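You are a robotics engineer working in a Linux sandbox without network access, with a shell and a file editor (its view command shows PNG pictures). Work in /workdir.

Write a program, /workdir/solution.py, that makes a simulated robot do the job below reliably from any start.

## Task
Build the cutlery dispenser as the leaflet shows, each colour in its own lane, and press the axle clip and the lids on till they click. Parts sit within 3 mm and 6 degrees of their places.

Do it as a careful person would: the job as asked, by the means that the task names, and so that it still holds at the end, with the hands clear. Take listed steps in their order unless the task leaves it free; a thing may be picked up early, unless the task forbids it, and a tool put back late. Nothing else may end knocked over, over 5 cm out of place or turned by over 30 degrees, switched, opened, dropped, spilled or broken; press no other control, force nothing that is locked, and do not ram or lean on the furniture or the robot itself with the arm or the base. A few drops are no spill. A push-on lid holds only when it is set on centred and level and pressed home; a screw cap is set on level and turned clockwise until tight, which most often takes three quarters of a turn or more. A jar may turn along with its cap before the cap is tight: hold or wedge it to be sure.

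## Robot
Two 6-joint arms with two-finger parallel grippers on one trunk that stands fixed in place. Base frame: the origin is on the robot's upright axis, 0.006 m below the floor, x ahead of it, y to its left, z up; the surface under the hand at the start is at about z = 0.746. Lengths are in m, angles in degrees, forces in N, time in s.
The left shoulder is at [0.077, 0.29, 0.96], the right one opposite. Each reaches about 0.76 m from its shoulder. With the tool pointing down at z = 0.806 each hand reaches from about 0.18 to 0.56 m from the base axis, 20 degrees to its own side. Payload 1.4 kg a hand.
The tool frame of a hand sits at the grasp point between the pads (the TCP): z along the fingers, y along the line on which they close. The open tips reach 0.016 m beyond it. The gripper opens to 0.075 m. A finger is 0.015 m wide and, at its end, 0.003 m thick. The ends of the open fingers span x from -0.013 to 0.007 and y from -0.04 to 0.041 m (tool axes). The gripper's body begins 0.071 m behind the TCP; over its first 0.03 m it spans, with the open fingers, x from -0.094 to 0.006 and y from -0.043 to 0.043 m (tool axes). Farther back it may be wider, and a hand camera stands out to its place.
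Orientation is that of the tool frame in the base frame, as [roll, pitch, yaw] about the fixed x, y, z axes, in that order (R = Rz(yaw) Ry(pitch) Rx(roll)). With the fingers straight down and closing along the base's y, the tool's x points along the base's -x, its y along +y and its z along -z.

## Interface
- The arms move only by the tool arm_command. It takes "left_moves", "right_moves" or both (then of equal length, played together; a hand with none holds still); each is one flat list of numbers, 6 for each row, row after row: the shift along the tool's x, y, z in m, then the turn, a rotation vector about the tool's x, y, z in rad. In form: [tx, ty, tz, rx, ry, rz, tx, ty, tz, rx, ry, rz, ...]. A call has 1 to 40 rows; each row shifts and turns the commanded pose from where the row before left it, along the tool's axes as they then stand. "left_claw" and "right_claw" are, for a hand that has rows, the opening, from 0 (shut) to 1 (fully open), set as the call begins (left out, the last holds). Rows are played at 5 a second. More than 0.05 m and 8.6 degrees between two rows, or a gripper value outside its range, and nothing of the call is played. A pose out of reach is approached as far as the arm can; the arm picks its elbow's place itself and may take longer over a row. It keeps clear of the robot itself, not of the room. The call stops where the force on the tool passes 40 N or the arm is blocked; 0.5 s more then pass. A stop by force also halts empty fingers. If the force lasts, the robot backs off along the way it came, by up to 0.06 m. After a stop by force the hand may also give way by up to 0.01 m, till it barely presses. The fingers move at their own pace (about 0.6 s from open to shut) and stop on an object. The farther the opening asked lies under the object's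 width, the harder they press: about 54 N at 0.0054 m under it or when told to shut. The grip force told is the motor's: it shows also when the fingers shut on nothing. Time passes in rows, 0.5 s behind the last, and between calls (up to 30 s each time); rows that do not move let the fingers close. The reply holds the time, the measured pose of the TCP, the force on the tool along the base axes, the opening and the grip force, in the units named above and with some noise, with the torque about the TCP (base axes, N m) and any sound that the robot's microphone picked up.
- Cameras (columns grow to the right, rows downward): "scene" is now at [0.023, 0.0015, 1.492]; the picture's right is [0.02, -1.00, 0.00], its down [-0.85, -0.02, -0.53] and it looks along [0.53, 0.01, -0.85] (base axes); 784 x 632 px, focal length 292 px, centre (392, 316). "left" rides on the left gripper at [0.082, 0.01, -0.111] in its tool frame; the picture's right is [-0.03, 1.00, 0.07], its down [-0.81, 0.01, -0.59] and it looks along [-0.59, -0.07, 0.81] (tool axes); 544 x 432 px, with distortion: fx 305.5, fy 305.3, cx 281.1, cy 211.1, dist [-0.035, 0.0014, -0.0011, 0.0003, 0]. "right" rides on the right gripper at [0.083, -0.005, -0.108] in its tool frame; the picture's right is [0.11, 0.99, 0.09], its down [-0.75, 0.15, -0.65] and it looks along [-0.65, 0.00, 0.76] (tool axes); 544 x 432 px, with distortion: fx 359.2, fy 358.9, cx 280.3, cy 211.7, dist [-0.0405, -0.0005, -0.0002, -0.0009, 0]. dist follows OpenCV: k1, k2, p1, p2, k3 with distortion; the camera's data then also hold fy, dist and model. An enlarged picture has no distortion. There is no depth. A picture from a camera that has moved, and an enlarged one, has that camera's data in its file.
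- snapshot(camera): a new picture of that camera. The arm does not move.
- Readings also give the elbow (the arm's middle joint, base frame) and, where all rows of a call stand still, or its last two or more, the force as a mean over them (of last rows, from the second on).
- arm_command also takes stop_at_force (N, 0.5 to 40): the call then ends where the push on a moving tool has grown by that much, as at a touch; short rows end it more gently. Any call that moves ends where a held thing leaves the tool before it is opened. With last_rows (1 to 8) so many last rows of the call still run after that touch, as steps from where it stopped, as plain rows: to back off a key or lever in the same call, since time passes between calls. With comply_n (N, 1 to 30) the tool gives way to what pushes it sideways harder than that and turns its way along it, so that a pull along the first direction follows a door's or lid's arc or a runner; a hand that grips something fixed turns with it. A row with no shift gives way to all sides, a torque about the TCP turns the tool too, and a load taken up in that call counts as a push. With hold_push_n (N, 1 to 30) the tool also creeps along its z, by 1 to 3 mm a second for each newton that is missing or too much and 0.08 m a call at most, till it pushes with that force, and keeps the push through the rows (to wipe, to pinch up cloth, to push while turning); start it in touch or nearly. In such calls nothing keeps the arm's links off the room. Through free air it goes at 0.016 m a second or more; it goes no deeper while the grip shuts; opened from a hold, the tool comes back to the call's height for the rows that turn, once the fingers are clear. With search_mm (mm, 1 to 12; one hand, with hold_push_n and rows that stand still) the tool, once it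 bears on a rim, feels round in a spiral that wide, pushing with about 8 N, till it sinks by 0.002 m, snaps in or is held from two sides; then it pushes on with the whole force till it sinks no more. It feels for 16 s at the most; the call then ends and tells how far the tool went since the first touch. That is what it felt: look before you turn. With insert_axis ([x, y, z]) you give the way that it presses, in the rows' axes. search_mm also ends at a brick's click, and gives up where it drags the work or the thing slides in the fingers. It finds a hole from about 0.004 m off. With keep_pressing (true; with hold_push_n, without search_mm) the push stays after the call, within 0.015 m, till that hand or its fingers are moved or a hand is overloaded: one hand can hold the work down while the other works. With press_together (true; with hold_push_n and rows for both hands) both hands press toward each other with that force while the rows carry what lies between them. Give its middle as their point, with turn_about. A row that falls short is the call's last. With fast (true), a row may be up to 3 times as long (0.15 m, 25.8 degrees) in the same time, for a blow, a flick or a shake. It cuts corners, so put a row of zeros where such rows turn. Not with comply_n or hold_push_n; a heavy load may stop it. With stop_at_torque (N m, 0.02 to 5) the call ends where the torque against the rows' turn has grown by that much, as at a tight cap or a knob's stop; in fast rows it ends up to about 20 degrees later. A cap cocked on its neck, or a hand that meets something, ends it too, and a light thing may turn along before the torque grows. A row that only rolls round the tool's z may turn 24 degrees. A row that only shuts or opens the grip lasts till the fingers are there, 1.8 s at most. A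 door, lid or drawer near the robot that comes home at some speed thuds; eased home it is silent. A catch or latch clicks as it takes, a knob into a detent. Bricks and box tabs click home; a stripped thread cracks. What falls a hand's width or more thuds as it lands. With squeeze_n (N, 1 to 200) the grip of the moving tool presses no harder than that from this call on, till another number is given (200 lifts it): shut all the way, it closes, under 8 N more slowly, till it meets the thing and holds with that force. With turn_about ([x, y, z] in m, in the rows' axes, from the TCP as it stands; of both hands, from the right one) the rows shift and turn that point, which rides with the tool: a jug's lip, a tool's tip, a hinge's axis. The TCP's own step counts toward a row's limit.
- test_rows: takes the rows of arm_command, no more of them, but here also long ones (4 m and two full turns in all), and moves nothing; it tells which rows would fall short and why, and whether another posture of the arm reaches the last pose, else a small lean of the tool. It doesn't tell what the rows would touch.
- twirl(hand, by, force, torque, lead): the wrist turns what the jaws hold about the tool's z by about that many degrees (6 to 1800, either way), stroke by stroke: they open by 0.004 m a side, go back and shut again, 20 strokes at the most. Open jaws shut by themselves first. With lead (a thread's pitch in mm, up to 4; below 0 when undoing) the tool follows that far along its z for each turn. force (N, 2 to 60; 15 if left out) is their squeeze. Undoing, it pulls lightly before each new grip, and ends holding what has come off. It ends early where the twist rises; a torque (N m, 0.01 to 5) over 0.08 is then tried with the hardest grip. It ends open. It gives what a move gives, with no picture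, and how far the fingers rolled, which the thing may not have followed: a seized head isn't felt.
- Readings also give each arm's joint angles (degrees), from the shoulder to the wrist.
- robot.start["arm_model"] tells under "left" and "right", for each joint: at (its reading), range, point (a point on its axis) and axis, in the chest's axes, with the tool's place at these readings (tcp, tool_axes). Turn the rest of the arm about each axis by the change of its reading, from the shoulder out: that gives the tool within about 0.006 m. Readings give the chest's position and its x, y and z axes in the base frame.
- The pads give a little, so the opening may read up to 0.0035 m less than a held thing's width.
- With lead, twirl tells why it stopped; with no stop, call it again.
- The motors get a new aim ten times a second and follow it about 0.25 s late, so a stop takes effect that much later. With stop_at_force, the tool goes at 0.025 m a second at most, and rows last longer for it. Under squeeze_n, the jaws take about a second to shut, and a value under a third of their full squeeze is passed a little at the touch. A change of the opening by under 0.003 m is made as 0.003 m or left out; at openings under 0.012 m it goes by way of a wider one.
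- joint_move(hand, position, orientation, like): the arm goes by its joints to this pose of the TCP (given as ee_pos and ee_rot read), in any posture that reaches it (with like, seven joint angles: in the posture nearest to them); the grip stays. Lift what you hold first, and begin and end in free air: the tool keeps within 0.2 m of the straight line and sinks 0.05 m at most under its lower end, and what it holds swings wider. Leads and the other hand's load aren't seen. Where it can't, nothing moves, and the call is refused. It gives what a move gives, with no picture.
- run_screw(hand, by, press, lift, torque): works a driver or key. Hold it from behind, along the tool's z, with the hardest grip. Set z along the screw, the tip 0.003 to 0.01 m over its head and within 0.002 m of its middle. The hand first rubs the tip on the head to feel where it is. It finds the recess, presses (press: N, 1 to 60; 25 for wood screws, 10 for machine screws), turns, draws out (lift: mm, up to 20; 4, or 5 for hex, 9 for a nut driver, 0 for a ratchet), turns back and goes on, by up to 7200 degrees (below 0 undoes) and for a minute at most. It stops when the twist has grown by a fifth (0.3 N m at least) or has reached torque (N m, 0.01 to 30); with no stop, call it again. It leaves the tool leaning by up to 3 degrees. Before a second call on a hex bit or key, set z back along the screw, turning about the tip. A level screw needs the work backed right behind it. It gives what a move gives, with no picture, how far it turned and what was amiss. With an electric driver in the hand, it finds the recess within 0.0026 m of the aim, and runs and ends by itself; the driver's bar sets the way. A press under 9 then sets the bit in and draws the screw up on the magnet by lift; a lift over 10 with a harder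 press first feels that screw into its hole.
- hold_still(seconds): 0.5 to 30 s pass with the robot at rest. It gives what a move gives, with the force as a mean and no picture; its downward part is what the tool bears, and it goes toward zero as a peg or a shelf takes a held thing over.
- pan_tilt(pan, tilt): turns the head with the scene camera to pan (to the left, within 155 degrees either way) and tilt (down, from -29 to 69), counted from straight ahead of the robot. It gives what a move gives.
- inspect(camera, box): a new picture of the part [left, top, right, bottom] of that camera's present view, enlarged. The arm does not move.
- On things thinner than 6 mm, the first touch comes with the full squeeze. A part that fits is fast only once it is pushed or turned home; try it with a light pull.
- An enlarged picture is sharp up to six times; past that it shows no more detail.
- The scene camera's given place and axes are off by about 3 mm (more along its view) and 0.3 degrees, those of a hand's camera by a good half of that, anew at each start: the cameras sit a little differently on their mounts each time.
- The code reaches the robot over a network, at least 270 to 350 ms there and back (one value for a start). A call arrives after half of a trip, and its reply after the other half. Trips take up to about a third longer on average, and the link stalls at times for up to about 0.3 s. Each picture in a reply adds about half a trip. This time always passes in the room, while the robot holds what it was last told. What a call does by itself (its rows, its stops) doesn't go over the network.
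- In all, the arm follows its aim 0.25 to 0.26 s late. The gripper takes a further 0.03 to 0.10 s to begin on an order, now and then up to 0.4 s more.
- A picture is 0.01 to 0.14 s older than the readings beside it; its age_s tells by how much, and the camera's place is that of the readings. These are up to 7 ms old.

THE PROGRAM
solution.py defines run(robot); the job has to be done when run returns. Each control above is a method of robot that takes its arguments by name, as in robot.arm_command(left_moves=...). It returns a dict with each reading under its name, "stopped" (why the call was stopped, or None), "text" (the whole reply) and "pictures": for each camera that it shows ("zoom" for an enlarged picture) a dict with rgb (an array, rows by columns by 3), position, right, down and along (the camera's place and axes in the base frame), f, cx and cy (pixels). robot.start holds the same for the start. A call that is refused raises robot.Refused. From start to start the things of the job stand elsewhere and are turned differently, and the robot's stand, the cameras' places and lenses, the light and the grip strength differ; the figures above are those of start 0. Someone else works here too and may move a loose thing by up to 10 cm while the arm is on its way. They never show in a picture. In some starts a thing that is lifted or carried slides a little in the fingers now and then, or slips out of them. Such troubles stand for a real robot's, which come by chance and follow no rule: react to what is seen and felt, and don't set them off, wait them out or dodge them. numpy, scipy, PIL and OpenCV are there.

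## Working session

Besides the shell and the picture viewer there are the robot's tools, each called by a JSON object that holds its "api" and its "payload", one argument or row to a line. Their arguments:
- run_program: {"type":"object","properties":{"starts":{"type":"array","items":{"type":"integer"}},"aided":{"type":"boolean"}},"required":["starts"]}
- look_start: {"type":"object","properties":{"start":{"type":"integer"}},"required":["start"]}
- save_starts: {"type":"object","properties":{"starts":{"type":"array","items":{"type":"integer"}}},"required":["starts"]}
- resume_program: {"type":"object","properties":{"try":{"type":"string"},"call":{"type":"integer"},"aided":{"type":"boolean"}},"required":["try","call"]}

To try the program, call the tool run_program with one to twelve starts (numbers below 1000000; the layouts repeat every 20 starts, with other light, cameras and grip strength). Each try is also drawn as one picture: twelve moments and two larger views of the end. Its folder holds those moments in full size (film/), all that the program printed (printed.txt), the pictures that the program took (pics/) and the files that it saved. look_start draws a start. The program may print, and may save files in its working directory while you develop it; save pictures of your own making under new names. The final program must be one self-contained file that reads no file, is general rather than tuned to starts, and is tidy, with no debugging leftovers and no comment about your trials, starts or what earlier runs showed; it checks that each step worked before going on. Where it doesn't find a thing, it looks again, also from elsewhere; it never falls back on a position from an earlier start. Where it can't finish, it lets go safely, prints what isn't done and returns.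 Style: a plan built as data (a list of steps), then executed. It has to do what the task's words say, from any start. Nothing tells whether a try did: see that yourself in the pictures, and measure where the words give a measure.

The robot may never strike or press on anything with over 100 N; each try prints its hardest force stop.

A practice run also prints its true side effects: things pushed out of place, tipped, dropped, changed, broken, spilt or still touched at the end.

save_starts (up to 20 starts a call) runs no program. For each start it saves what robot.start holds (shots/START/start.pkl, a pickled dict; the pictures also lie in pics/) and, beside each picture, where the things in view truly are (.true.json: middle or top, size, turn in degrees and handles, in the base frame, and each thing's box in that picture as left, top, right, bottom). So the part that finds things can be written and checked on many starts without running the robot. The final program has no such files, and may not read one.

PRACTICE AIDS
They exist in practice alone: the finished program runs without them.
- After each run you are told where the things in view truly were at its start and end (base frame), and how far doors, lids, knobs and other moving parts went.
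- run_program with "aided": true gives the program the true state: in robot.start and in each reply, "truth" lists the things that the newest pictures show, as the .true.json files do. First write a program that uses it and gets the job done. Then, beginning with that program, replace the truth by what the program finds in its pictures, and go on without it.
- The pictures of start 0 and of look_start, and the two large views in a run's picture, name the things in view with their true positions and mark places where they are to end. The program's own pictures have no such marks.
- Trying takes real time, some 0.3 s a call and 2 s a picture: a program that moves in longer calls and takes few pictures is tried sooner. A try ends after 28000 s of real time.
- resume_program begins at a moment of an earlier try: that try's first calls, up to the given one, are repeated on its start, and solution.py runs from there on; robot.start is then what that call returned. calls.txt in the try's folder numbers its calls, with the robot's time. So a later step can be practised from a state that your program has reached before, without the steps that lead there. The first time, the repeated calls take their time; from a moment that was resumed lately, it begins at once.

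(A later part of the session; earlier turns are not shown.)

```bash
cd /workdir && ls && wc -l src/*.py && cat mk.sh && cat st lg vw && ls runs 2>/dev/null | tail -20
```

```text
__pycache__
dev
lg
mk.sh
pics
runs
shots
solution.py
src
st
start0
tmp
vp
vw
   229 src/a_geometry.py
   212 src/b_models.py
   326 src/c_vision.py
   344 src/d_world.py
   179 src/e_arm.py
   338 src/f_planner.py
   101 src/g_eyes.py
   501 src/h_builder.py
    62 src/i_plan.py
  2292 total
#!/bin/sh
# mk.sh [devscript [RUN checkpoint]]
cd /workdir; if [ -n "$1" ]; then cat src/*.py dev/common.py dev/harness.py dev/$1.py > solution.py; else cat src/*.py > solution.py; fi
if [ -n "$2" ]; then echo "CK=('$2','$3'); CK_N=${4:-99}" >> solution.py; grep CHECKPOINT runs/$2/log.txt | tr ' ' _ | grep "$3"; fi; python3 -m py_compile solution.py
#!/bin/bash
# st RUNPREFIX : one line per start with step times and setbacks
for d in /workdir/runs/$1*; do echo "== $(basename $d)"; grep -E 'CHECKP|SAY|hand_over|TEXT' $d/log.txt | grep -v 'heard: snap' | sed -E 's/ +/ /g; s/CHECKPOINT (put_in_|press_on_|snap_on_|thread_)?//; s/ call [0-9]+//; s/(green|orange|blue) (lev|mag|lid)[a-z]*$/\2/; s/hand_over.*/HO/; s/SAY [^:]*:/!/' | cut -c1-110 | tr '\n' ';'; echo; done
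#!/bin/bash
# lg run from to [pattern to drop]
awk -v a=$2 -v b=$3 '$1>=a && $1<=b' /workdir/runs/$1/log.txt | sed -E 's/ +/ /g; s/\[ /[/g; s/ \]/]/g; s/dq (\[[^]]*\] )?//; s/\. / /g; s/\.\]/]/g; s/-0([] ])/0\1/g' | { if [ "$E" = 1 ]; then cat; else sed -E 's/err \[[^]]*\] //'; fi; } | grep -Ev "${4:-^$}" | cut -c1-${W:-170}
#!/bin/sh
cd /workdir/dev; python3 v1.py "$@"
018_start27
019_start22
019_start27
020_start27
021_start27
022_start27
023_start20
023_start22
024_start22
025_start20
025_start22
025_start29
025_start30
026_start30
027_start20
027_start24
027_start29
027_start33
027_start34
027_start35
```

```bash
cd /workdir && cat src/e_arm.py src/f_planner.py
```

```text
# ---------------------------------------------------------------- moving an arm

class Setback(Exception):
    """Something went wrong that another try may put right."""


class Arm:
    """Moves one arm through postures, allowing for the give and the friction of its joints."""

    STIFFNESS = np.array([80.0, 80, 80, 10, 10, 10])
    FRICTION = np.array([0.3, 0.05, 0.4, 0.5, 0.58, 0.58]) * DEG
    FRICTION_BY_LEVER = np.array([0, 2.9, 1.0, 4.0, 0, 0]) * DEG
    JERKINESS = np.array([0.13, 0.1, 0.25, 0.08, 0.08, 0.08]) * DEG
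    MOST_BIAS = np.array([0, 2, 2, 3, 2, 0.5]) * DEG
    JOINT_SETS = np.array(list(itertools.product((0, 1), repeat=6)))
    EMPTY = 0.0, np.zeros(3)
    NO_THRUST = np.zeros(3), np.zeros(3)

    def __init__(self, robot, world, side):
        self.robot, self.world, self.side = robot, world, side
        self.chain = world.chain[side]
        self.aim = self.angles.copy()
        self.extra_friction, self.bias = np.zeros(6), np.zeros(6)
        self.pressure = np.zeros(6)
        self.load = self.EMPTY
        self.heard_click = False

    def __str__(self):
        return f"{self.side} arm"

    @property
    def angles(self):
        return self.world.angles[self.side]

    @property
    def tool(self):
        return self.world.frame(self.side)

    @property
    def opening(self):
        return self.world.opening[self.side]

    def _read(self, reply):
        self.reply = reply
        self.heard_click |= any(sound in reply["text"] for sound in ("click", "snap"))
        for side in SIDES:
            self.world.read_arm(side, reply)

    def jump(self, frame):
        """Lets the robot find its own way to a frame of the readings."""
        turns = Rotation.from_matrix(frame[:3, :3]).as_euler("xyz", degrees=True)
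        self._read(self.robot.joint_move(hand=self.side, position=frame[:3, 3].tolist(), orientation=turns.tolist()))
        self.aim = self.chain.solve(frame)

    def send(self, aims, opening=None, **options):
        rows = []
        for aim in aims:
            distance, angle = gap(self.chain.tool(self.aim), self.chain.tool(aim))
            frames = self.chain.tool(np.linspace(self.aim, aim, 2 + int(max(distance / 0.045, angle / (7.5 * DEG)))))
            rows += [step_between(a, b) for a, b in zip(frames, frames[1:])]
            self.aim = aim
        if opening is not None:
            options[f"{self.side}_claw"] = float(np.clip(opening / FULL_OPENING, 0, 1))
        for first in range(0, len(rows), 40):
            moves = {f"{self.side}_moves": np.ravel(rows[first:first + 40]).tolist()}
            self._read(self.robot.arm_command(**moves, **options))
            if self.reply["stopped"] or (len(aims) > 1 and "out of reach" in self.reply["text"]):
                reason = self.reply["stopped"] or "out of reach"
                self.stand_fast()
                raise Setback(f"the {self.side} arm was stopped: {reason}")

    def stand_fast(self):
        """Makes the present posture the aim, from which further rows count."""
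        self.aim, self.pressure = self.angles.copy(), np.zeros(6)
        with contextlib.suppress(self.robot.Refused):
            self.jump(self.chain.tool(self.angles))

    def set_fingers(self, opening, squeeze=200):
        self.send([self.aim], opening, squeeze_n=squeeze)

    def give(self, angles, force, point):
        """How far the joints' aims must lead for the tool to exert a force at one of its points."""
        screws = self.chain.screws(angles)
        return screws.T @ np.r_[force, np.cross(carry(self.chain.tool(angles), point), force)] / self.STIFFNESS

    def _lead(self, angles):
        weight, centre = self.load
        return self.bias + self.give(angles, weight * UP, centre)

    def follow(self, postures, opening=None, thrust=None):
        """Goes through postures, one a row.

        In touch with something, a thrust (a force and a point of the tool) is given, and a joint that
        fell short tries harder. In free air there is none, and the arm learns from where its joints end up.
        """
        reached, sense = self.angles.copy(), np.zeros(6)
        far = np.abs(postures[-1] - reached).max() > 10 * DEG
        self.extra_friction *= 0.6 if far else 1
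        band = self.FRICTION + self.FRICTION_BY_LEVER * np.abs(self.world.levers(self.side, postures[-1])) + self.extra_friction
        strain = self.aim - self.angles - self._lead(self.angles) - self.pressure
        drag = np.clip(strain, -1.1 * band, 1.1 * band)
        insistence = 0 if thrust is None else 0.7 * DEG
        pressures = np.linspace(self.pressure, self.give(reached, *(thrust or self.NO_THRUST)), len(postures) + 1)[1:]
        aims = []
        for posture, self.pressure in zip(postures, pressures):
            moving = np.abs(posture - reached) > 0.05 * DEG
            sense = np.where(moving, np.sign(posture - reached), sense)
            drag = np.where(moving, sense * np.clip(sense * strain, band, band + insistence), drag)
            reached = np.where(moving, posture, reached)
            aims.append(reached + self._lead(reached) + drag + self.pressure)
        self.send(np.clip(aims + aims[-1:] * 2, *self.chain.limits.T), opening)
        if thrust is None:
            short = np.clip(reached - self.angles, -DEG, DEG) * np.abs(sense)
            self.bias = np.clip(self.bias + (0.4 if far else 0.3) * short, -self.MOST_BIAS, self.MOST_BIAS)
            self.extra_friction += (0.15 if far else 0.3) * short * sense
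            self.extra_friction = np.clip(self.extra_friction, -0.3 * band, 0.6 * DEG)

    def travel(self, postures, opening=None, pace=0.04):
        """Goes by the joints from posture to posture, easing in and out of each."""
        path = [self.angles]
        for posture in postures:
            distance, angle = gap(self.chain.tool(path[-1]), self.chain.tool(posture))
            shares = np.linspace(0, 1, 3 + int(1.3 * max(distance / pace, angle / (7 * DEG))))[1:, None]
            path += list(path[-1] + (posture - path[-1]) * (shares - 0.1 * np.sin(2 * math.pi * shares)))
        self.follow(path[1:], opening)

    def line(self, target, pace):
        """The postures on the straight way to a frame."""
        start = self.tool
        distance, angle = gap(start, target)
        shares = np.linspace(0, 1, 2 + int(max(distance, 0.15 * angle) / pace))[1:]
        postures = self.world.posture(self.side, np.array([nudged(start, step_between(start, target) * share)
                                                           for share in shares]))
        if self.chain.slack(postures).min() < -2:
            raise Setback(f"the {self.side} arm does not reach")
        return postures

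    def glide(self, target, pace=0.008, thrust=None):
        self.follow(self.line(target, pace), thrust=thrust)

    def correction(self, target, points, weights):
        """How far some points of the tool are off, and the joint step that best puts it right.

        A joint moves in jerks, so only those take part whose help is worth more than their jerk.
        """
        now, wanted = carry(self.tool, points), carry(target, points)
        screws = self.chain.screws(self.angles)
        rates = (screws[:3].T + np.cross(screws[3:].T, carry(self.chain.tool(self.angles), points)[:, None])) @ weights.T
        rates = np.vstack([np.vstack(rates.transpose(0, 2, 1)) / math.sqrt(len(points)), 0.015 * screws[3:]])
        miss = ((wanted - now) @ weights.T).ravel() / math.sqrt(len(points))
        errors = np.r_[miss, 0.015 * turn_vector(target @ inverse(self.tool))]
        sizes = np.linalg.norm(rates, axis=0)
        used = rates * self.JOINT_SETS[:, None]
        steps = np.linalg.solve(used.transpose(0, 2, 1) @ used + np.diag((0.05 * sizes) ** 2),
                                (errors @ used)[..., None])[..., 0]
        left = (((errors - steps @ rates.T) ** 2).sum(1) + ((0.05 * sizes * steps) ** 2).sum(1)
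                + self.JOINT_SETS @ (self.JERKINESS * sizes) ** 2)
        return np.linalg.norm(miss), steps[1 + left[1:].argmin()]

    def nudge(self, step, thrust=None):
        self.follow([self.angles + step / 2, self.angles + step], thrust=thrust)

    def settle(self, target, points, weights, tolerance, tries=6):
        """Brings some points of the tool to where they are with the tool at the target."""
        miss, step = self.correction(target, points, weights)
        for _ in range(tries):
            if miss < tolerance:
                break
            if miss > 0.02:
                raise Setback(f"the {self.side} arm is not where it was sent")
            self.nudge(step)
            miss, step = self.correction(target, points, weights)
        return miss

    def push(self, target, force, point, rows=3):
        """Holds the tool toward a frame and adds a force at one of its points."""
        self.follow(np.linspace(self.angles, self.line(target, 1.0)[-1], rows + 1)[1:], thrust=(force, point))


# ---------------------------------------------------------------- grips and ways

@dataclass(frozen=True, eq=False)
class Grip:
    """Where the fingertips' lower corner lies on a part (kit millimetres) and how the hand stands."""
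    corner: np.ndarray
    width: float
    cost: float
    play: float = 0.012

    def tool(self, world):
        return world.sized(self.corner) @ shift(*-FINGER_CORNER)

    def swing(self, world, skew):
        """How the part moves when fingers that come askew by that angle close on it."""
        pivot = shift(*self.tool(world)[:3, 3])
        return pivot @ spin(z=skew) @ inverse(pivot)

    def slid_to(self, world, held):
        """This grip as it is now, with the part at that frame in the tool's axes."""
        corner = inverse(held) @ shift(*FINGER_CORNER)
        return Grip(pose(corner[:3, :3], corner[:3, 3] / world.scale / MM), self.width, 0, self.play)

    def fits(self, world, opening):
        """Whether shut fingers that read this opening can have the part between them."""
        return opening > 0.3 * MM and abs(opening + MM - self.width * world.scale * MM) < 3.5 * MM

    def opening(self, world):
        return min(self.width * world.scale * MM + self.play, FULL_OPENING)


@dataclass(frozen=True)
class Hold:
    cost: float
    side: str
    grip: Grip
    likeness: np.ndarray
    skew: float = 0.0


@dataclass(frozen=True)
class Handling:
    grips: list
    likenesses: list     # the turns that leave the part as it is
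    squeeze: float       # N
    weight: float        # N
    depth: float         # how far the part sinks into its seat, in kit millimetres
    tolerance: float     # how well it has to be lined up for that, in millimetres
    leading: np.ndarray  # its points that have to be lined up
    dip: float = 0.0     # without a lead-in, one side goes first, by a roll of so many degrees, and finds its wall
    way_out: tuple = (0, 0, 1)
    makeshifts: tuple = ()  # grips that only serve to pick the part up or to pass it on

    @property
    def any_grips(self):
        return [*self.grips, *self.makeshifts]


def pinches(axes, tilts, width, cost=6):
    """Grips that close along the y of some axes with the pads' middle at their origin, the hand either way round."""
    return [Grip(axes @ spin(y=180 - tilt) @ spin(z=roll) @ shift(6, 0, 6), width, cost) for tilt in tilts for roll in (0, 180)]


EITHER_WAY = [pose(), spin(z=180)]

HANDLING = {
    "tray": Handling([Grip(hand_at((-27.4, -5 * yaw / 90, 8), yaw, tilt), 2.5, abs(tilt - 15) / 30)
                      for yaw in (90, -90) for tilt in range(5, 50, 10)]
                     + [Grip(hand_at((-5, -93.6, 8), yaw, tilt), 2.5, 2) for yaw in (0, 180) for tilt in (30, 40)],
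                     EITHER_WAY, 30, 0.4, 5, 1.2, level(28, 94, 0)),
    "lever": Handling([Grip(hand_at((-38 + tilt / 15, 0, z), 0, tilt), 40, abs(tilt - 20) / 40 + (z > 0))
                       for z in (-3, 2) for tilt in range(5, 60, 5)],
                      [pose()], 200, 0.2, 21, 0.9, level(6, 20, -6), dip=3.5,
                      makeshifts=(*pinches(pose(), range(0, 360, 20), 40), *pinches(shift(-38, 0, 8), range(0, 360, 20), 40),
                                  *pinches(shift(y=-12) @ spin(x=90), (-30, 0, 30), 17.4),
                                  *pinches(shift(y=12) @ spin(x=-90), (-30, 0, 30), 17.4))),
    "axle": Handling([Grip(hand_at((0, y, z), 90, tilt), width, cost + abs(tilt - 40) / 20) for tilt in (30, 35, 40, 45)
                      for y, z, width, cost in ((100, -7, 6, 0), (90, -4.5, 6, 4), (-12, -7, 17.4, 2))],
                     [spin(y=roll) for roll in range(0, 360, 10)], 200, 0.5, AXLE_LENGTH, 0.7,
                     np.array([[0, AXLE_LENGTH, 0]] * 9 + [[0, 0, 0]]), way_out=(0, -1, 0)),
    "clip": Handling([Grip(hand_at((tilt / 10 - 3, 0, 26), 0, tilt), 5.8, tilt / 40) for tilt in range(0, 60, 5)]
                     + [Grip(hand_at((0, tilt / 7 - 6.5, 25.5), 90, tilt), 21.8, 4 + tilt / 40) for tilt in range(0, 50, 10)],
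                     EITHER_WAY, 200, 0.05, 13, 0.7, level(8, 1, 3),
                     makeshifts=(*pinches(shift(0, -4.2, 18) @ spin(z=90), (85, 90, 95), 21.8),
                                 *pinches(shift(-3, 0, 14), (90, 120, 150, 180), 5.8))),
    "magazine": Handling([Grip(hand_at((x, 0, 84), 0, tilt), 43.8, abs(x) / 15 + tilt / 60)
                          for x in (0, -15, -30, -45, -60) for tilt in range(30, 90, 5)],
                         EITHER_WAY, 200, 1.5, 22, 1.0, level(86, 20, 0)),
    "lid": Handling([Grip(hand_at((x, 0, 3), 0, tilt), 49.6, abs(x) / 60 + tilt / 60)
                     for x in (-30, -50, -70) for tilt in range(20, 80, 5)],
                    EITHER_WAY, 35, 0.3, LID_SKIRT, 0.7, level(88, 22, 0)),
}

PRESSES = [Grip(hand_at((0, 0, LID_HEIGHT), yaw, tilt), 0, tilt / 8, 0)
           for yaw in range(-90, 90, 15) for tilt in range(10, 80, 5)]

BACKDROP = Shape([box((235, 300), (-700, 700), (0, 350))], spacing=40)


def raised(frame, height):
    return shift(z=height) @ frame


def drawn_up(tool, distance):
    """The tool's frame after it has risen without moving toward either finger."""
    return shift(*distance * unit(UP - tool[2, 1] * tool[:3, 1] - 0.01 * tool[:3, 2])) @ tool


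def drawn_back(tool, distance):
    """The tool's frame after it has moved back along the middle of its fingers."""
    return tool @ shift(*distance * unit([-0.2, 0, -1]))


def resting(side):
    return hand_at((0.22, 0.52 if side == "left" else -0.52, 1.0))


class Planner:
    """Chooses grips and finds ways that keep the arms and their loads clear of everything."""

    ENOUGH = 0.025
    HANDOVER_COST = 4

    def __init__(self, world):
        self.world = world

    def obstacles(self, side, without=()):
        world = self.world
        solids = {part: (part.shape, world.enlarged(world.frame(part))) for part in world.parts if part != world.held(side)}
        if STAND in solids:
            solids["backdrop"] = BACKDROP, solids[STAND][1]
        solids["pedestal"] = PEDESTAL, pose()
        solids.update(world.arm_solids(other(side)))
        solids.update({(part, "rest"): (RESTS[part.kind], world.enlarged(frame))
                       for part, frame in world.laid_out.items() if part.kind in RESTS})
        return [(shape, np.linalg.inv(frame)) for name, (shape, frame) in solids.items() if name not in without]

    def room(self, moving, obstacles, enough=ENOUGH, floor=math.inf):
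        """The least clearance of shapes, each at several frames, from the obstacles and the boards."""
        boards = min(self.world.frame("table")[2, 3] + 8 * MM * self.world.scale, floor)
        least = enough
        for shape, frames in moving:
            least = min(least, (frames[:, 2, :3] @ shape.corners.T + frames[:, 2, 3:]).min() - boards)
            for obstacle, back in obstacles:
                if least < -0.005:
                    return least
                if obstacle is not PEDESTAL or shape is not LIMBS[1]:
                    least = obstacle.clearance(shape, back @ frames, least).min()
        return least

    def strain(self, side, part, grip, frames, obstacles):
        """How awkward it is to hold a part at these frames; infinite where it can't be done."""
        world = self.world
        postures = world.posture(side, np.array(frames) @ grip.tool(world))
        slack = world.chain[side].slack(postures).min()
        if slack < 2:
            return math.inf
        solids = list(world.arm_solids(side, postures, grip.opening(world)).values())
        fingers = self.room(solids[:2], obstacles, floor=carry(frames[0], part.shape.corners * world.scale)[:, 2].min())
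        own_load = [(part.shape, np.linalg.inv(world.enlarged(frames[0])))]
        body = min(self.room(solids[2:], obstacles), self.room([(shape, at[:1]) for shape, at in solids[2:4]], own_load))
        if fingers < 0 or body < 0.003:
            return math.inf
        stretch = max(0.0, 70 - postures[:, 2].min() / DEG)
        roll = abs((frames[0] @ grip.corner)[2, 1])
        return max(0, 10 - slack) / 3 + (stretch / 20) ** 2 + max(0, 3 - fingers / MM) + max(0, 12 - body / MM) / 4 + roll

    def holds(self, part, frames, grips=None, sides=SIDES, skew=0.0):
        """The ways to hold a part at all of these frames, the easiest first."""
        world, handling, holds = self.world, HANDLING[part.kind], []
        for side in sides:
            obstacles = self.obstacles(side, [part, *world.arm_solids(other(side))])
            for likeness, grip in itertools.product(handling.likenesses, grips or handling.grips):
                strain = self.strain(side, part, grip, np.array(frames) @ likeness @ grip.swing(world, skew), obstacles)
                if strain < math.inf:
                    holds.append(Hold(strain + grip.cost / 2 + abs(skew) / 4, side, grip, likeness, skew))
        return sorted(holds, key=lambda hold: hold.cost)

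    def takes(self, part):
        """The ways to take a lying part. Where room is short, the hand may come askew."""
        frame, takes = self.world.frame(part), []
        for skew in (0, 7, -7, 14, -14):
            if sum(take.cost < 3 for take in takes) < 3 and (not skew or frame[2, 2] > 0.9):
                takes += self.holds(part, [frame, raised(frame, 0.04)], HANDLING[part.kind].any_grips, skew=skew)
        return sorted(takes, key=lambda take: take.cost)

    def can_seat(self, side, part, frame):
        """Whether the hand can bring its part to a frame, the way it holds it now."""
        world = self.world
        posture = world.posture(side, frame @ inverse(world.value[part]))
        obstacles = self.obstacles(side, world.arm_solids(other(side)))
        return (world.chain[side].slack(posture) > 0
                and self.room(world.arm_solids(side, posture[None]).values(), obstacles) > -1.5 * MM)

    def go_together(self, giver, part, given, taken, grip, extra=0.0):
        """Whether two hands have room to hold one part at these tool frames."""
        world, opening = self.world, grip.opening(self.world)
        needed = min(0.12 * part.shape.radius - 2 * MM, 0.012) + extra
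        return all(shape.clearance(theirs, (inverse(frame) @ their_frame)[None], self.ENOUGH)[0] > needed
                   for theirs, their_frame in world.hand_solids(other(giver), taken, opening).values()
                   for shape, frame in world.hand_solids(giver, given, opening).values())

    def passing(self, part, given, grip):
        """The hold in which the other hand can take a part over with a grip, if there is one."""
        for likeness in HANDLING[part.kind].likenesses:
            tools = given.grip.tool(self.world), likeness @ grip.tool(self.world)
            if self.go_together(given.side, part, *tools, grip, MM) and self.meeting(given.side, part, *tools) is not None:
                return Hold(0, other(given.side), grip, likeness)
        return None

    def relay(self, part, takes, puts):
        """The holds that lead from taking a part to seating it and the likeness in which it is seated, if there are any."""
        ways = [(take, put) for take in takes for put in puts if take.side != put.side or take.grip is put.grip]
        ways.sort(key=lambda way: way[0].cost + way[1].cost + self.HANDOVER_COST * (way[0].side != way[1].side))
        for take, put in ways:
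            holds = [take] if take.side == put.side else [take, self.passing(part, take, put.grip)]
            if holds[-1]:
                return holds, put.likeness
        return None

    def clearings(self, part, faces):
        """Frames in which the part can lie where flat parts have lain."""
        world, obstacles = self.world, self.obstacles("left", [part, *self.world.arm_solids("right")])
        for former, place in world.laid_out.items():
            if former.kind in ("tray", "lid", "magazine"):
                lengthwise = place[:3, np.ptp(former.shape.corners, axis=0).argmax()]
                for face, along, yaw in itertools.product(faces, (0, -0.06, 0.06), range(0, 360, 30)):
                    corners = carry(face, part.shape.corners * world.scale)
                    lying = shift(*-corners.mean(0)[:2], -corners[:, 2].min()) @ face
                    frame = shift(*along * lengthwise) @ place @ spin(z=yaw) @ lying
                    if self.room([(part.shape, world.enlarged(frame)[None])], obstacles, floor=0) > 0.012:
                        yield frame

    def stopover(self, part, takes, puts, faces):
        """A hold to take the part with and a frame to set it down at, best one from which it can be seated."""
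        obstacles = self.obstacles("left", [part, *self.world.arm_solids("right")])

        def strain(hold, frame):
            return self.strain(hold.side, part, hold.grip, [frame, raised(frame, 0.04)], obstacles) + hold.cost

        best = math.inf, None, None
        for frame in self.clearings(part, faces):
            cost, index = min((strain(take, frame), index) for index, take in enumerate(takes[:12:3]))
            if cost < best[0]:
                cost += min([20] + [strain(put, frame @ likeness)
                                    for put in puts[:6] for likeness in HANDLING[part.kind].likenesses])
                best = min(best, (cost, takes[3 * index], frame), key=lambda way: way[0])
        if best[1] is None:
            raise Setback(f"there is no room to set the {part} down")
        return best[1:]

    def meeting(self, giver, part, given, taken):
        """The giving tool's frame at which the other hand can take a part over, if there is one."""
        world, taker = self.world, other(giver)
        tools = np.array([hand_at((x, -0.04 * inward(giver), z), inward(giver) * yaw, tilt) for x in (0.32, 0.37)
                          for z in (0.94, 0.99) for yaw in range(0, 150, 10) for tilt in range(0, 100, 10)])
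        parts = tools @ inverse(given)
        postures = {giver: [world.posture(giver, tools)],
                    taker: [world.posture(taker, drawn_back(parts @ taken, way)) for way in (0, 0.06)]}
        slack = np.min([world.chain[side].slack(angles) for side in SIDES for angles in postures[side]], axis=0)
        obstacles = self.obstacles(giver, [part, *world.arm_solids(taker)])
        for index in np.argsort(50 * tools[:, 2, 3] - 20 * parts[:, 2, 2] - np.minimum(slack, 20))[:60]:
            moving = [(part.shape, world.enlarged(parts[index:index + 1]))]
            for side in SIDES:
                moving += world.arm_solids(side, np.array(postures[side])[:, index]).values()
            if slack[index] > 5 and self.room(moving, obstacles) > 0.02:
                return tools[index]
        return None

    def viewpoint(self, side, points, yaw, tilt, distance, through=(), busy=()):
        """A free tool frame from which the hand's camera sees some points, about from that way and distance.

        Some things may be in the way of the look, and the other hand may need room at some more frames.
        """
        world, obstacles = self.world, self.obstacles(side)
        for tool in busy:
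            solids = world.arm_solids(other(side), world.posture(other(side), tool), FULL_OPENING).values()
            obstacles += [(shape, inverse(frame)) for shape, frame in solids]
        own = world.arm_solids(side)
        screens = {name: solid for name, solid in world.solids().items() if name not in (*own, *through)}
        changes = itertools.product(range(-5, 6), range(-3, 6), range(-1, 4))
        for aside, flatter, farther in sorted(changes, key=np.linalg.norm):
            attitude = hand_at((0, 0, 0), yaw + 12 * aside, tilt + 10 * flatter)
            seen = carry(attitude @ world.mount[side], (distance + 0.05 * farther) * unit([0, -0.3, 1]))
            tool = shift(*(points.mean(0) - seen)) @ attitude
            posture = world.posture(side, tool)
            if (world.chain[side].slack(posture) > 6
                    and world.hidden(side, tool @ world.mount[side], points, screens).mean() < 0.4
                    and self.room_along(side, posture[None], obstacles) >= self.ENOUGH):
                return tool
        return None

    def room_along(self, side, postures, obstacles, enough=ENOUGH):
        world = self.world
        moving = list(world.arm_solids(side, postures).values())
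        load = world.held(side)
        if load:
            moving.insert(0, (load.shape, world.enlarged(world.tool_at(side, postures) @ world.value[load])))
        return self.room(moving, obstacles, enough)

    def route(self, side, target):
        """Postures that lead the tool to a frame."""
        world, obstacles = self.world, self.obstacles(side)
        chain, start, end = world.chain[side], world.angles[side], world.posture(side, target)
        if chain.slack(end) < -1:
            raise Setback(f"the {side} arm does not reach")
        ends = np.array([world.frame(side), target])
        margins = (0.055, 0.035, 0.018, 0.008) if world.held(side) else (0.03, 0.018, 0.008)
        at_ends = [self.room_along(side, posture[None], obstacles, margins[0]) for posture in (start, end)]

        def passable(vias, margin):
            stops = [start, *vias, end]
            postures = np.vstack([np.linspace(a, b, 3 + int(np.abs(b - a).max() / (2.5 * DEG)))
                                  for a, b in zip(stops, stops[1:])])
            away = np.linalg.norm(world.tool_at(side, postures)[:, None, :3, 3] - ends[:, :3, 3], axis=2)
            needed = np.minimum((np.array(at_ends) - 0.002 + (0.2 + 5 * margin) * away).min(1), margin)
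            needed = np.floor(needed / 0.002) * 0.002
            return all(self.room_along(side, postures[needed == need], obstacles, need + MM) >= need
                       for need in np.unique(needed)[::-1])

        def detours(random_ones):
            yield ends[:0]
            for height in np.arange(0.015, 0.2, 0.025):
                for back in (0, 0.05, 0.12):
                    vias = shift(-back) @ ends
                    vias[:, 2, 3] = np.maximum(ends[:, 2, 3], ends[:, 2, 3].min() + height)
                    yield from (vias[:1], vias[1:], vias)
            for _ in range(random_ones):
                yield np.array([shift(*world.rng.uniform((-0.2, -0.1, 0), (0.03, 0.1, 0.2))) @ end for end in ends])

        for margin in margins:
            for frames in detours(150 if margin < 0.02 else 20):
                vias = [world.posture(side, frame) for frame in frames]
                if all(chain.slack(via) > 1 for via in vias) and passable(vias, margin):
                    return [*vias, end]
        raise Setback(f"no clear way for the {side} arm")
```

```bash
cd /workdir && cat src/h_builder.py
```

```text
# ---------------------------------------------------------------- the work

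FINGERTIPS = box((-12, 12), (-12, 12), [10]) * MM
ONE_SIDE_FIRST = ((-2.5, -2, 6), (-2.5, -2, -4), (-2, 6, -5), (-1, 3, -9))


class Builder:
    """Carries out the steps of the plan."""

    def __init__(self, robot):
        self.robot = robot
        self.world = World(robot.start)
        self.eyes, self.planner = Eyes(robot, self.world), Planner(self.world)
        self.arms = {side: Arm(robot, self.world, side) for side in SIDES}
        self.lanes, self.turned, self.grips = {}, {}, {}

    # ---- getting ready

    def survey(self, stand):
        """Finds the kit and reads the lanes' colours."""
        if "scene camera" not in self.world.value:
            for arm in self.arms.values():
                arm.jump(resting(arm.side))
            self.robot.pan_tilt(pan=0, tilt=55)
            self.eyes.view("scene")
        self.seek(stand)
        self.lanes = self.eyes.lanes()

    def seek(self, *parts):
        """Looks for parts from the head and, as long as one is missing, with the hands' cameras."""
        world = self.world
        self.take_stock()
        for y, x in itertools.product((0.35, 0.1, -0.1, -0.35), (0.42, 0.6)):
            missing = [part for part in parts if not world.knows(part)]
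            view = missing and self.look_down(self.arms[SIDES[y < 0]], (x, y, 0.76), 35 - 100 * abs(y), 30, 0.38)
            for part in missing if view else ():
                self.eyes.locate(part, [view])
        for part in parts:
            if not world.knows(part):
                raise Setback(f"the {part} is not to be seen")

    def look_down(self, arm, point, yaw, tilt, distance):
        """A hand's picture of a point, if it can take one. The yaw counts toward the other hand."""
        self.park(self.arms[other(arm.side)])
        target = self.planner.viewpoint(arm.side, np.array([point]), inward(arm.side) * yaw, tilt, distance, self.world.parts)
        if target is None:
            return None
        arm.travel(self.planner.route(arm.side, target))
        return self.eyes.view(arm.side)

    def take_stock(self):
        """Looks whether the loose parts are where they were, and seeks those that are not."""
        world = self.world
        for arm in self.arms.values():
            self.park(arm)
        loose = [part for part in world.parts if world.parent[part] == "table"]
        views = loose and [self.eyes.view("scene", np.vstack([self.eyes.corners(part) for part in loose]))]
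        for part in loose:
            score = self.eyes.rematch(views, part, NUDGED)
            if score is not None and score < 0.6:
                world.forget(part)
        views = len(world.parts) < len(KIT) and self.eyes.overview()
        for part in KIT:
            if part not in world.parent:
                self.eyes.locate(part, views)

    def calibrate(self, arm):
        """Learns an arm's errors from how its camera sees the fingers and the kit."""
        world, side = self.world, arm.side
        middle = carry(world.frame(STAND), [0, 0, 0.05])
        for aside, yaw, tilt, distance in ((0, 25, 28, 0.4), (0, 60, 15, 0.33), (0.15, -5, 20, 0.36)):
            view = self.look_down(arm, middle - [0, inward(side) * aside, 0], yaw, tilt, distance)
            if view:
                world.fit([view], [(side, 1), (side, -1)])
                world.fit([view], world.parts)
        world.first_places = {part: world.value[part] for part in world.parts}

    def park(self, arm):
        if gap(arm.tool, resting(arm.side))[0] > 0.05 and not self.world.held(arm.side):
            arm.travel(self.planner.route(arm.side, resting(arm.side)))

    # ---- where parts belong

    def seat(self, part):
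        """The frame that the part has in the finished dispenser."""
        world, lane = self.world, self.lanes.get(part.colour, 0)
        base, place = world.frame(STAND), {
            "tray": (TRAY_X, 0, TRAY_Z),
            "lever": (BORE_X, lane, BORE_Z),
            "axle": (BORE_X, -SIDE, BORE_Z),
            "clip": (BORE_X, SIDE + 5.4, 55.2),
            "magazine": ((POCKET_FRONT + POCKET_BACK) / 2, lane, DECK + 0.8),
            "lid": (0, 0, MAGAZINE_HEIGHT - LID_SKIRT)}[part.kind]
        if part.kind == "lid":
            base = world.frame(Part("magazine", part.colour))
        return base @ world.sized(shift(*place)) @ self.turned.get(part, pose())

    def short_of_seat(self, part, distance):
        return self.seat(part) @ shift(*np.multiply(HANDLING[part.kind].way_out, distance))

    def depth(self, part):
        return HANDLING[part.kind].depth * self.world.scale * MM

    def way_to_go(self, part):
        return step_between(self.seat(part), self.world.frame(part))[:3] @ HANDLING[part.kind].way_out

    def has_entered(self, part):
        to_go = self.way_to_go(part)
        return to_go < self.depth(part) and gap(self.short_of_seat(part, to_go), self.world.frame(part))[0] < 0.01

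    def is_seated(self, part, leeway=1.0):
        gaps = [gap(self.seat(part) @ likeness, self.world.frame(part)) for likeness in HANDLING[part.kind].likenesses]
        return any(distance < 2.3 * MM * leeway and angle < 5 * DEG * leeway for distance, angle in gaps)

    # ---- taking parts

    def seating(self, part, spare):
        """The part's frame when it is let go, one for the hand's way out, and those before it enters."""
        there, before, dip = self.short_of_seat(part, spare), self.depth(part) + 0.02, HANDLING[part.kind].dip
        return [there, raised(there, 0.035), *[self.short_of_seat(part, before) @ spin(x=roll) for roll in {dip, -dip}]]

    def present_hold(self, side):
        return Hold(0, side, self.grips[side].slid_to(self.world, self.world.value[self.world.held(side)]), pose())

    def ways_to_hold(self, part, spare):
        """The holds in which the part can be had now, and those in which it can be seated."""
        world, planner, side = self.world, self.planner, self.world.parent.get(part)
        if side not in SIDES or not world.knows(STAND):
            self.seek(STAND, part)
        seating = self.seating(part, spare)
        if side not in SIDES:
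            return planner.takes(part), planner.holds(part, seating)
        present = self.present_hold(side)
        return [present], planner.holds(part, seating, [present.grip], [side]) or planner.holds(part, seating)

    def fetch(self, part, spare=0.0):
        """Gets the part into a hand that can seat it, if need be by way of the other hand or a board."""
        for _ in range(3):
            takes, puts = self.ways_to_hold(part, spare)
            if not takes or not puts:
                break
            relay = self.planner.relay(part, takes, puts)
            if relay:
                holds, likeness = relay
                self.turned[part] = self.turned.get(part, pose()) @ likeness
                self.pick_up(part, holds[0])
                for hold in holds[1:]:
                    self.hand_over(part, hold)
                return self.arms[holds[-1].side]
            take, frame = self.planner.stopover(part, takes, puts, FACES[part.kind])
            self.pick_up(part, take)
            self.set_down(self.arms[take.side], frame)
        raise Setback(f"no grip serves for the {part}")

    def pick_up(self, part, hold):
        if self.world.parent[part] != hold.side:
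            self.lift(self.grasp(part, hold))

    def set_down(self, arm, frame):
        world, part = self.world, self.world.held(arm.side)

        def target(height):
            return raised(frame, height) @ inverse(world.value[part])

        arm.travel(self.planner.route(arm.side, target(0.02)), pace=0.025)
        self.watch(arm, part)
        arm.glide(target(0.004), 0.004)
        arm.settle(target(0.002), FINGERTIPS, np.eye(3), 1.5 * MM)
        for height in (-0.001, -0.003, -0.005):
            arm.glide(target(height), 0.002, Arm.NO_THRUST)
            if arm.tool[2, 3] > target(height + 0.002)[2, 3]:
                break
        self.let_go(arm, "table")
        arm.glide(drawn_up(arm.tool, 0.045), 0.005)

    def grasp(self, part, hold):
        world, arm, grip = self.world, self.arms[hold.side], hold.grip

        def target(height):
            return drawn_up(world.frame(part) @ grip.swing(world, hold.skew) @ grip.tool(world), height)

        world.reframe(part, hold.likeness)
        self.park(self.arms[other(arm.side)])
        arm.travel(self.planner.route(arm.side, target(0.04)), grip.opening(world))
        for height, doubt in ((0.03, 3), (0.005, 0.5)):
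            views = [self.eyes.view(arm.side)]
            world.fit(views, [known for known in world.parts if known != part])
            world.unsettle(part, spreads((doubt, doubt, 0.3), (0.2, 0.2, doubt)))
            if (self.eyes.match(views, part) or 0) < world.GOOD_MATCH:
                world.forget(part)
                raise Setback(f"the {part} is not where it was")
            arm.glide(target(height))
        self.eyes.match([self.eyes.view(arm.side)], part)
        arm.settle(target(0), FINGERTIPS, np.eye(3), 1.2 * MM)
        world.reframe(part, grip.swing(world, hold.skew))
        self.close_on(arm, part, grip)
        return arm

    def lift(self, arm):
        world, start = self.world, arm.tool
        for height in (0.008, 0.02, 0.04):
            arm.glide(raised(start, height), thrust=Arm.NO_THRUST)
        if gap(arm.tool, raised(start, 0.04))[0] > 0.005:
            arm.glide(raised(start, 0.05), thrust=Arm.NO_THRUST)
        for loose in world.parts:
            if world.parent[loose] == "table" and gap(world.frame(loose), arm.tool)[0] < 0.3 and loose != STAND:
                world.unsettle(loose, spreads((1.5, 1.5, 0), (0, 0, 0.5)))

    def hand_over(self, part, hold):
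        world, planner, grip = self.world, self.planner, hold.grip
        giver, taker = self.arms[other(hold.side)], self.arms[hold.side]

        def target(distance):
            return drawn_back(world.frame(part) @ grip.tool(world), distance)

        self.park(taker)
        world.reframe(part, hold.likeness)
        meeting = planner.meeting(giver.side, part, inverse(world.value[part]), grip.tool(world))
        if meeting is None:
            raise Setback("the hands cannot meet")
        giver.travel(planner.route(giver.side, meeting), pace=0.025)
        taker.travel(planner.route(taker.side, target(0.05)), grip.opening(world))
        for distance in (0.025, 0.004, 0):
            self.eyes.rematch([self.eyes.view(side) for side in SIDES], part, SLID, giver.tool)
            if not planner.go_together(giver.side, part, giver.tool, target(0), grip):
                raise Setback(f"the {part} has slid")
            if distance:
                taker.glide(target(distance))
        taker.settle(target(0), FINGERTIPS, np.eye(3), MM)
        self.close_on(taker, part, grip)
        giver.set_fingers(self.grips[giver.side].opening(world))
        giver.load = Arm.EMPTY
        giver.glide(drawn_back(giver.tool, 0.05))
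        self.park(giver)

    def close_on(self, arm, part, grip):
        world, handling = self.world, HANDLING[part.kind]
        arm.set_fingers(0, handling.squeeze)
        if not grip.fits(world, arm.opening):
            arm.set_fingers(grip.opening(world))
            raise Setback(f"the fingers missed the {part}")
        world.attach(part, arm.side)
        world.unsettle(part, spreads((1, 3, 1), 2.5), arm.tool)
        pads = world.frame(part) @ grip.tool(world)
        squared = [1, 3, 5]
        rates = np.linalg.solve(twists(pads), twists(world.frame(part))) @ world.picker(part)
        world.observe(rates[squared], step_between(pads, arm.tool)[squared], spreads(0.5, 1)[squared])
        self.grips[arm.side] = grip
        arm.load = handling.weight, carry(world.value[part], part.shape.middle * world.scale)

    def let_go(self, arm, carrier):
        world, part = self.world, self.world.held(arm.side)
        if arm.pressure.any():
            arm.push(arm.tool, *Arm.NO_THRUST)
        world.attach(part, carrier)
        world.unsettle(part, spreads(1, 0.001 / part.shape.radius / DEG))
        arm.set_fingers(self.grips[arm.side].opening(world))
        arm.load = Arm.EMPTY

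    # ---- seating parts

    def post_lookout(self, arm, part, spare):
        """Sets the free hand where its camera sees the held part from the side."""
        world, helper, held = self.world, self.arms[other(arm.side)], inverse(self.world.value[part])
        sense = inward(helper.side)
        yaw = sense * min((sense * heading(arm.tool @ spin(z=90)) + 45) % 180 - 45, 75)
        points = carry(world.frame(part), HANDLING[part.kind].leading * world.scale * MM)
        busy = [raised(self.short_of_seat(part, spare), height) @ held for height in (0, 0.035)]
        target = self.planner.viewpoint(helper.side, points, yaw, 35, 0.25, [part], busy)
        if target is not None:
            helper.travel(self.planner.route(helper.side, target), FULL_OPENING)

    def look_at_work(self, part):
        """Pictures of a part from all cameras, each camera placed by what is already built."""
        world, views = self.world, self.eyes.views_of(part)
        world.unsettle(STAND, spreads((0.3, 0.3, 0.05), (0.01, 0.01, 0.05)))
        built = [known for known in world.parts if STAND in (known, world.parent[known]) and known != part]
        if world.fit(views, built).get(STAND, 1) < world.SURE_MATCH and self.eyes.rematch(views, STAND, NUDGED) < 0.45:
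            world.forget(STAND)
            raise Setback(f"the {STAND} is not where it was")
        return views

    def watch(self, arm, part):
        """Looks at the held part, which may have slid in the fingers, and at where it is to go."""
        self.world.unsettle(part, SLID / 15, arm.tool)
        self.eyes.rematch(self.look_at_work(part), part, SLID, arm.tool)

    def aim(self, part, frame):
        """The tool's frame with the held part at this one, the points that matter, and how much each way does."""
        world, handling = self.world, HANDLING[part.kind]
        way, held = frame[:3, :3] @ handling.way_out, world.value[part]
        return frame @ inverse(held), carry(held, handling.leading * world.scale * MM), np.eye(3) - 0.6 * np.outer(way, way)

    def line_up(self, arm, part, offset):
        """Brings the held part to an offset from the mouth of its seat."""
        tolerance = HANDLING[part.kind].tolerance * MM

        def aim():
            return self.aim(part, self.short_of_seat(part, self.depth(part)) @ offset)

        arm.glide(aim()[0], 0.005)
        for _ in range(3):
            self.watch(arm, part)
            if arm.correction(*aim())[0] < 1.3 * tolerance:
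                break
            arm.settle(*aim(), tolerance)

    def guide(self, arm, part, frame, force=(0, 0, 0)):
        """Moves the held part toward a frame, where it may touch, and adds a force along its axes."""
        target, points, weights = self.aim(part, frame)
        thrust = frame[:3, :3] @ force, points.mean(0)
        distance, angle = gap(arm.tool, target)
        if distance > 0.011 or angle > 2 * DEG:
            arm.glide(target, 0.004, thrust)
        else:
            arm.nudge(arm.correction(target, points, weights)[1], thrust)

    def slide_in(self, arm, part, spare):
        """Slides the held part on until a spare distance is left, wiggling it where it sticks."""
        depth, way_out, stalls = self.depth(part), np.array(HANDLING[part.kind].way_out), 0
        while stalls < 6:
            to_go = self.way_to_go(part)
            if to_go < spare + (1.5 if stalls else 0.5) * MM:
                return True
            stride = 0.005 if stalls else np.clip(depth - to_go, 0.005, 0.007 + depth / 15)
            wiggle = turn(2.4 * stalls * way_out)[:, 1 if way_out[2] else 2] * (stalls > 1)
            force = min(stalls, 4) * (0.4 * wiggle - (0.4 + 3 * depth) * way_out)
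            self.guide(arm, part, self.short_of_seat(part, max(to_go - stride, spare - 0.002)), force)
            stalls = stalls + 1 if self.way_to_go(part) > to_go - max(MM, 0.3 * min(stride, to_go - spare)) else 0
        return False

    def insert(self, arm, part, spare=0.0):
        """Lines the held part up with its seat and slides it in, up to a spare distance."""
        world, handling, depth = self.world, HANDLING[part.kind], self.depth(part)
        way_out = np.array(handling.way_out)
        outward = np.sign(self.seat(part)[:2, 1] @ (self.seat(part)[:2, 3] - arm.chain.points[0, :2]))
        if handling.dip:
            entry = [shift(*np.array([x, y * outward, z]) * MM) @ spin(x=-handling.dip * outward) for x, y, z in ONE_SIDE_FIRST]
        else:
            entry = [shift(*way_out * out * MM) for out in (4, -1, -5)]
        start = self.short_of_seat(part, depth + 0.014) @ entry[0]
        arm.travel(self.planner.route(arm.side, start @ inverse(world.value[part])), pace=0.025)
        self.post_lookout(arm, part, spare)
        for _ in range(4):
            self.watch(arm, part)
            if not self.planner.can_seat(arm.side, part, self.short_of_seat(part, spare)):
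                raise Setback(f"the {part} has slid too far")
            self.line_up(arm, part, entry[0])
            for offset in entry[1:]:
                self.guide(arm, part, self.short_of_seat(part, depth) @ offset)
            if self.slide_in(arm, part, spare):
                return
            self.watch(arm, part)
            self.guide(arm, part, self.short_of_seat(part, depth + 0.014))
        raise Setback(f"the {part} does not go in")

    def centre(self, arm, part):
        """Shifts the held part to the middle of the play that its seat leaves."""
        for _ in range(3):
            self.watch(arm, part)
            if arm.correction(*self.aim(part, self.seat(part)))[0] < 1.6 * MM:
                break
            self.guide(arm, part, self.short_of_seat(part, max(self.way_to_go(part), 0) + 2 * MM))
            self.slide_in(arm, part, 0)

    def find_again(self, part):
        """Looks at a part that has been let go."""
        if (self.eyes.rematch(self.look_at_work(part), part, FALLEN) or 0) < self.world.GOOD_MATCH:
            self.world.forget(part)
            raise Setback(f"the {part} is not where it was let go")

    def check(self, arm, part):
        """Draws the open hand up and looks whether the part sits in its place."""
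        arm.glide(drawn_up(arm.tool, 0.035))
        self.find_again(part)
        if not self.is_seated(part):
            raise Setback(f"the {part} is not in its place")

    def put_in(self, part):
        arm = self.fetch(part)
        self.insert(arm, part)
        self.centre(arm, part)
        self.let_go(arm, STAND)
        self.check(arm, part)

    def confirm(self, part):
        """Looks whether a part that only lies in its place is still there, and puts it back if it is not."""
        self.seek(STAND, part)
        if self.world.parent[part] == STAND:
            self.find_again(part)
        if not self.is_seated(part, leeway=1.2):
            self.put_in(part)

    def thread(self, part):
        """Leads the axle by its shaft until it stays in the bores, and from there on by its head."""
        world, spare = self.world, 0.56 * self.depth(part)
        if not world.knows(STAND):
            self.seek(STAND)
        if world.parent.get(part) != STAND:
            arm = self.fetch(part, spare)
            self.insert(arm, part, spare)
            self.let_go(arm, STAND)
            arm.glide(drawn_up(arm.tool, 0.035))
        here = world.frame(part)
        self.turned[part] = self.turned[part] @ spin(y=step_between(self.seat(part), here)[4] / DEG)
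        holds = self.planner.holds(part, [here, raised(here, 0.04), *self.seating(part, 0)[:2]])
        if not holds:
            raise Setback(f"no grip serves for the {part}")
        self.turned[part] = self.turned[part] @ holds[0].likeness
        arm = self.grasp(part, holds[0])
        self.slide_in(arm, part, -0.003)
        self.let_go(arm, STAND)
        self.check(arm, part)

    # ---- pressing

    def bear_down(self, arm, target, point):
        """Presses harder and harder until there is a click."""
        for force in (4, 9, 14, 19, 24, 28, 32):
            if not arm.heard_click:
                arm.push(target, -force * UP, point)
        arm.push(arm.tool, np.zeros(3), point, rows=6)

    def snap_on(self, part):
        """Presses the clip on with the hand that holds it."""
        arm = self.fetch(part)
        arm.heard_click = False
        try:
            self.insert(arm, part, 0.005)
            held = self.world.value[part]
            self.bear_down(arm, self.seat(part) @ inverse(held), carry(held, [0, 0, 0.01]))
        except Setback:
            if not arm.heard_click:
                raise
        if not arm.heard_click:
            raise Setback(f"the {part} did not click")
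        self.let_go(arm, STAND)
        arm.glide(drawn_up(arm.tool, 0.035))

    def press_on(self, part):
        """Sets a lid on its magazine, and presses on its middle with the fingertips."""
        world, planner = self.world, self.planner
        arm = self.fetch(part)
        self.insert(arm, part, 0.004)
        self.let_go(arm, Part("magazine", part.colour))
        arm.glide(drawn_up(arm.tool, 0.035))
        self.find_again(part)
        holds = planner.holds(part, self.seating(part, 0)[:2], PRESSES)
        if not holds:
            raise Setback(f"no hand reaches the {part}")
        hold = min(holds, key=lambda hold: hold.cost + (hold.side != arm.side))
        arm, tool = self.arms[hold.side], hold.likeness @ hold.grip.tool(world)
        self.park(self.arms[other(arm.side)])
        arm.travel(planner.route(arm.side, raised(world.frame(part), 0.025) @ tool))
        arm.set_fingers(0.022)
        self.find_again(part)
        arm.glide(raised(world.frame(part), 0.003) @ tool)
        arm.heard_click = False
        with contextlib.suppress(Setback):
            self.bear_down(arm, self.seat(part) @ tool, FINGER_CORNER)
        arm.glide(drawn_up(arm.tool, 0.035))
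        if not arm.heard_click:
            raise Setback(f"the {part} did not click")

    # ---- when things go wrong

    def recover(self):
        """Brings both hands clear of the work, with what they still hold."""
        world = self.world
        for arm in self.arms.values():
            part = world.held(arm.side)
            if part:
                arm.set_fingers(0, HANDLING[part.kind].squeeze)
                if not self.grips[arm.side].fits(world, arm.opening):
                    world.forget(part)
                    arm.load = Arm.EMPTY
                elif part == AXLE and world.knows(STAND) and self.has_entered(part):
                    arm.glide(self.aim(part, self.short_of_seat(part, self.depth(part) + 0.015))[0], 0.004, Arm.NO_THRUST)
            self.withdraw(arm)

    def withdraw(self, arm):
        """Moves a hand that is close to something the way that gains it most room."""
        world, planner, obstacles = self.world, self.planner, self.planner.obstacles(arm.side)

        def room(frame):
            postures = np.linspace(arm.angles, world.posture(arm.side, frame), 4)[1:]
            reached = arm.chain.slack(postures[-1]) > 0
            return sum(planner.room_along(arm.side, posture[None], obstacles) for posture in postures) if reached else -1

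        if planner.room_along(arm.side, arm.angles[None], obstacles) < 0.015 or arm.tool[2, 3] < 0.82:
            ways = [raised(arm.tool, 0.04), drawn_up(arm.tool, 0.04), drawn_back(arm.tool, 0.04), shift(-0.03, 0, 0.02) @ arm.tool]
            arm.glide(max(ways, key=room), thrust=Arm.NO_THRUST)

    def unload(self, arm):
        """Sets down what a hand still holds."""
        part = self.world.held(arm.side)
        if part:
            faces = FACES[part.kind] + [pose(self.world.frame(part)[:3, :3])]
            self.set_down(arm, self.planner.stopover(part, [self.present_hold(arm.side)], [], faces)[1])
```

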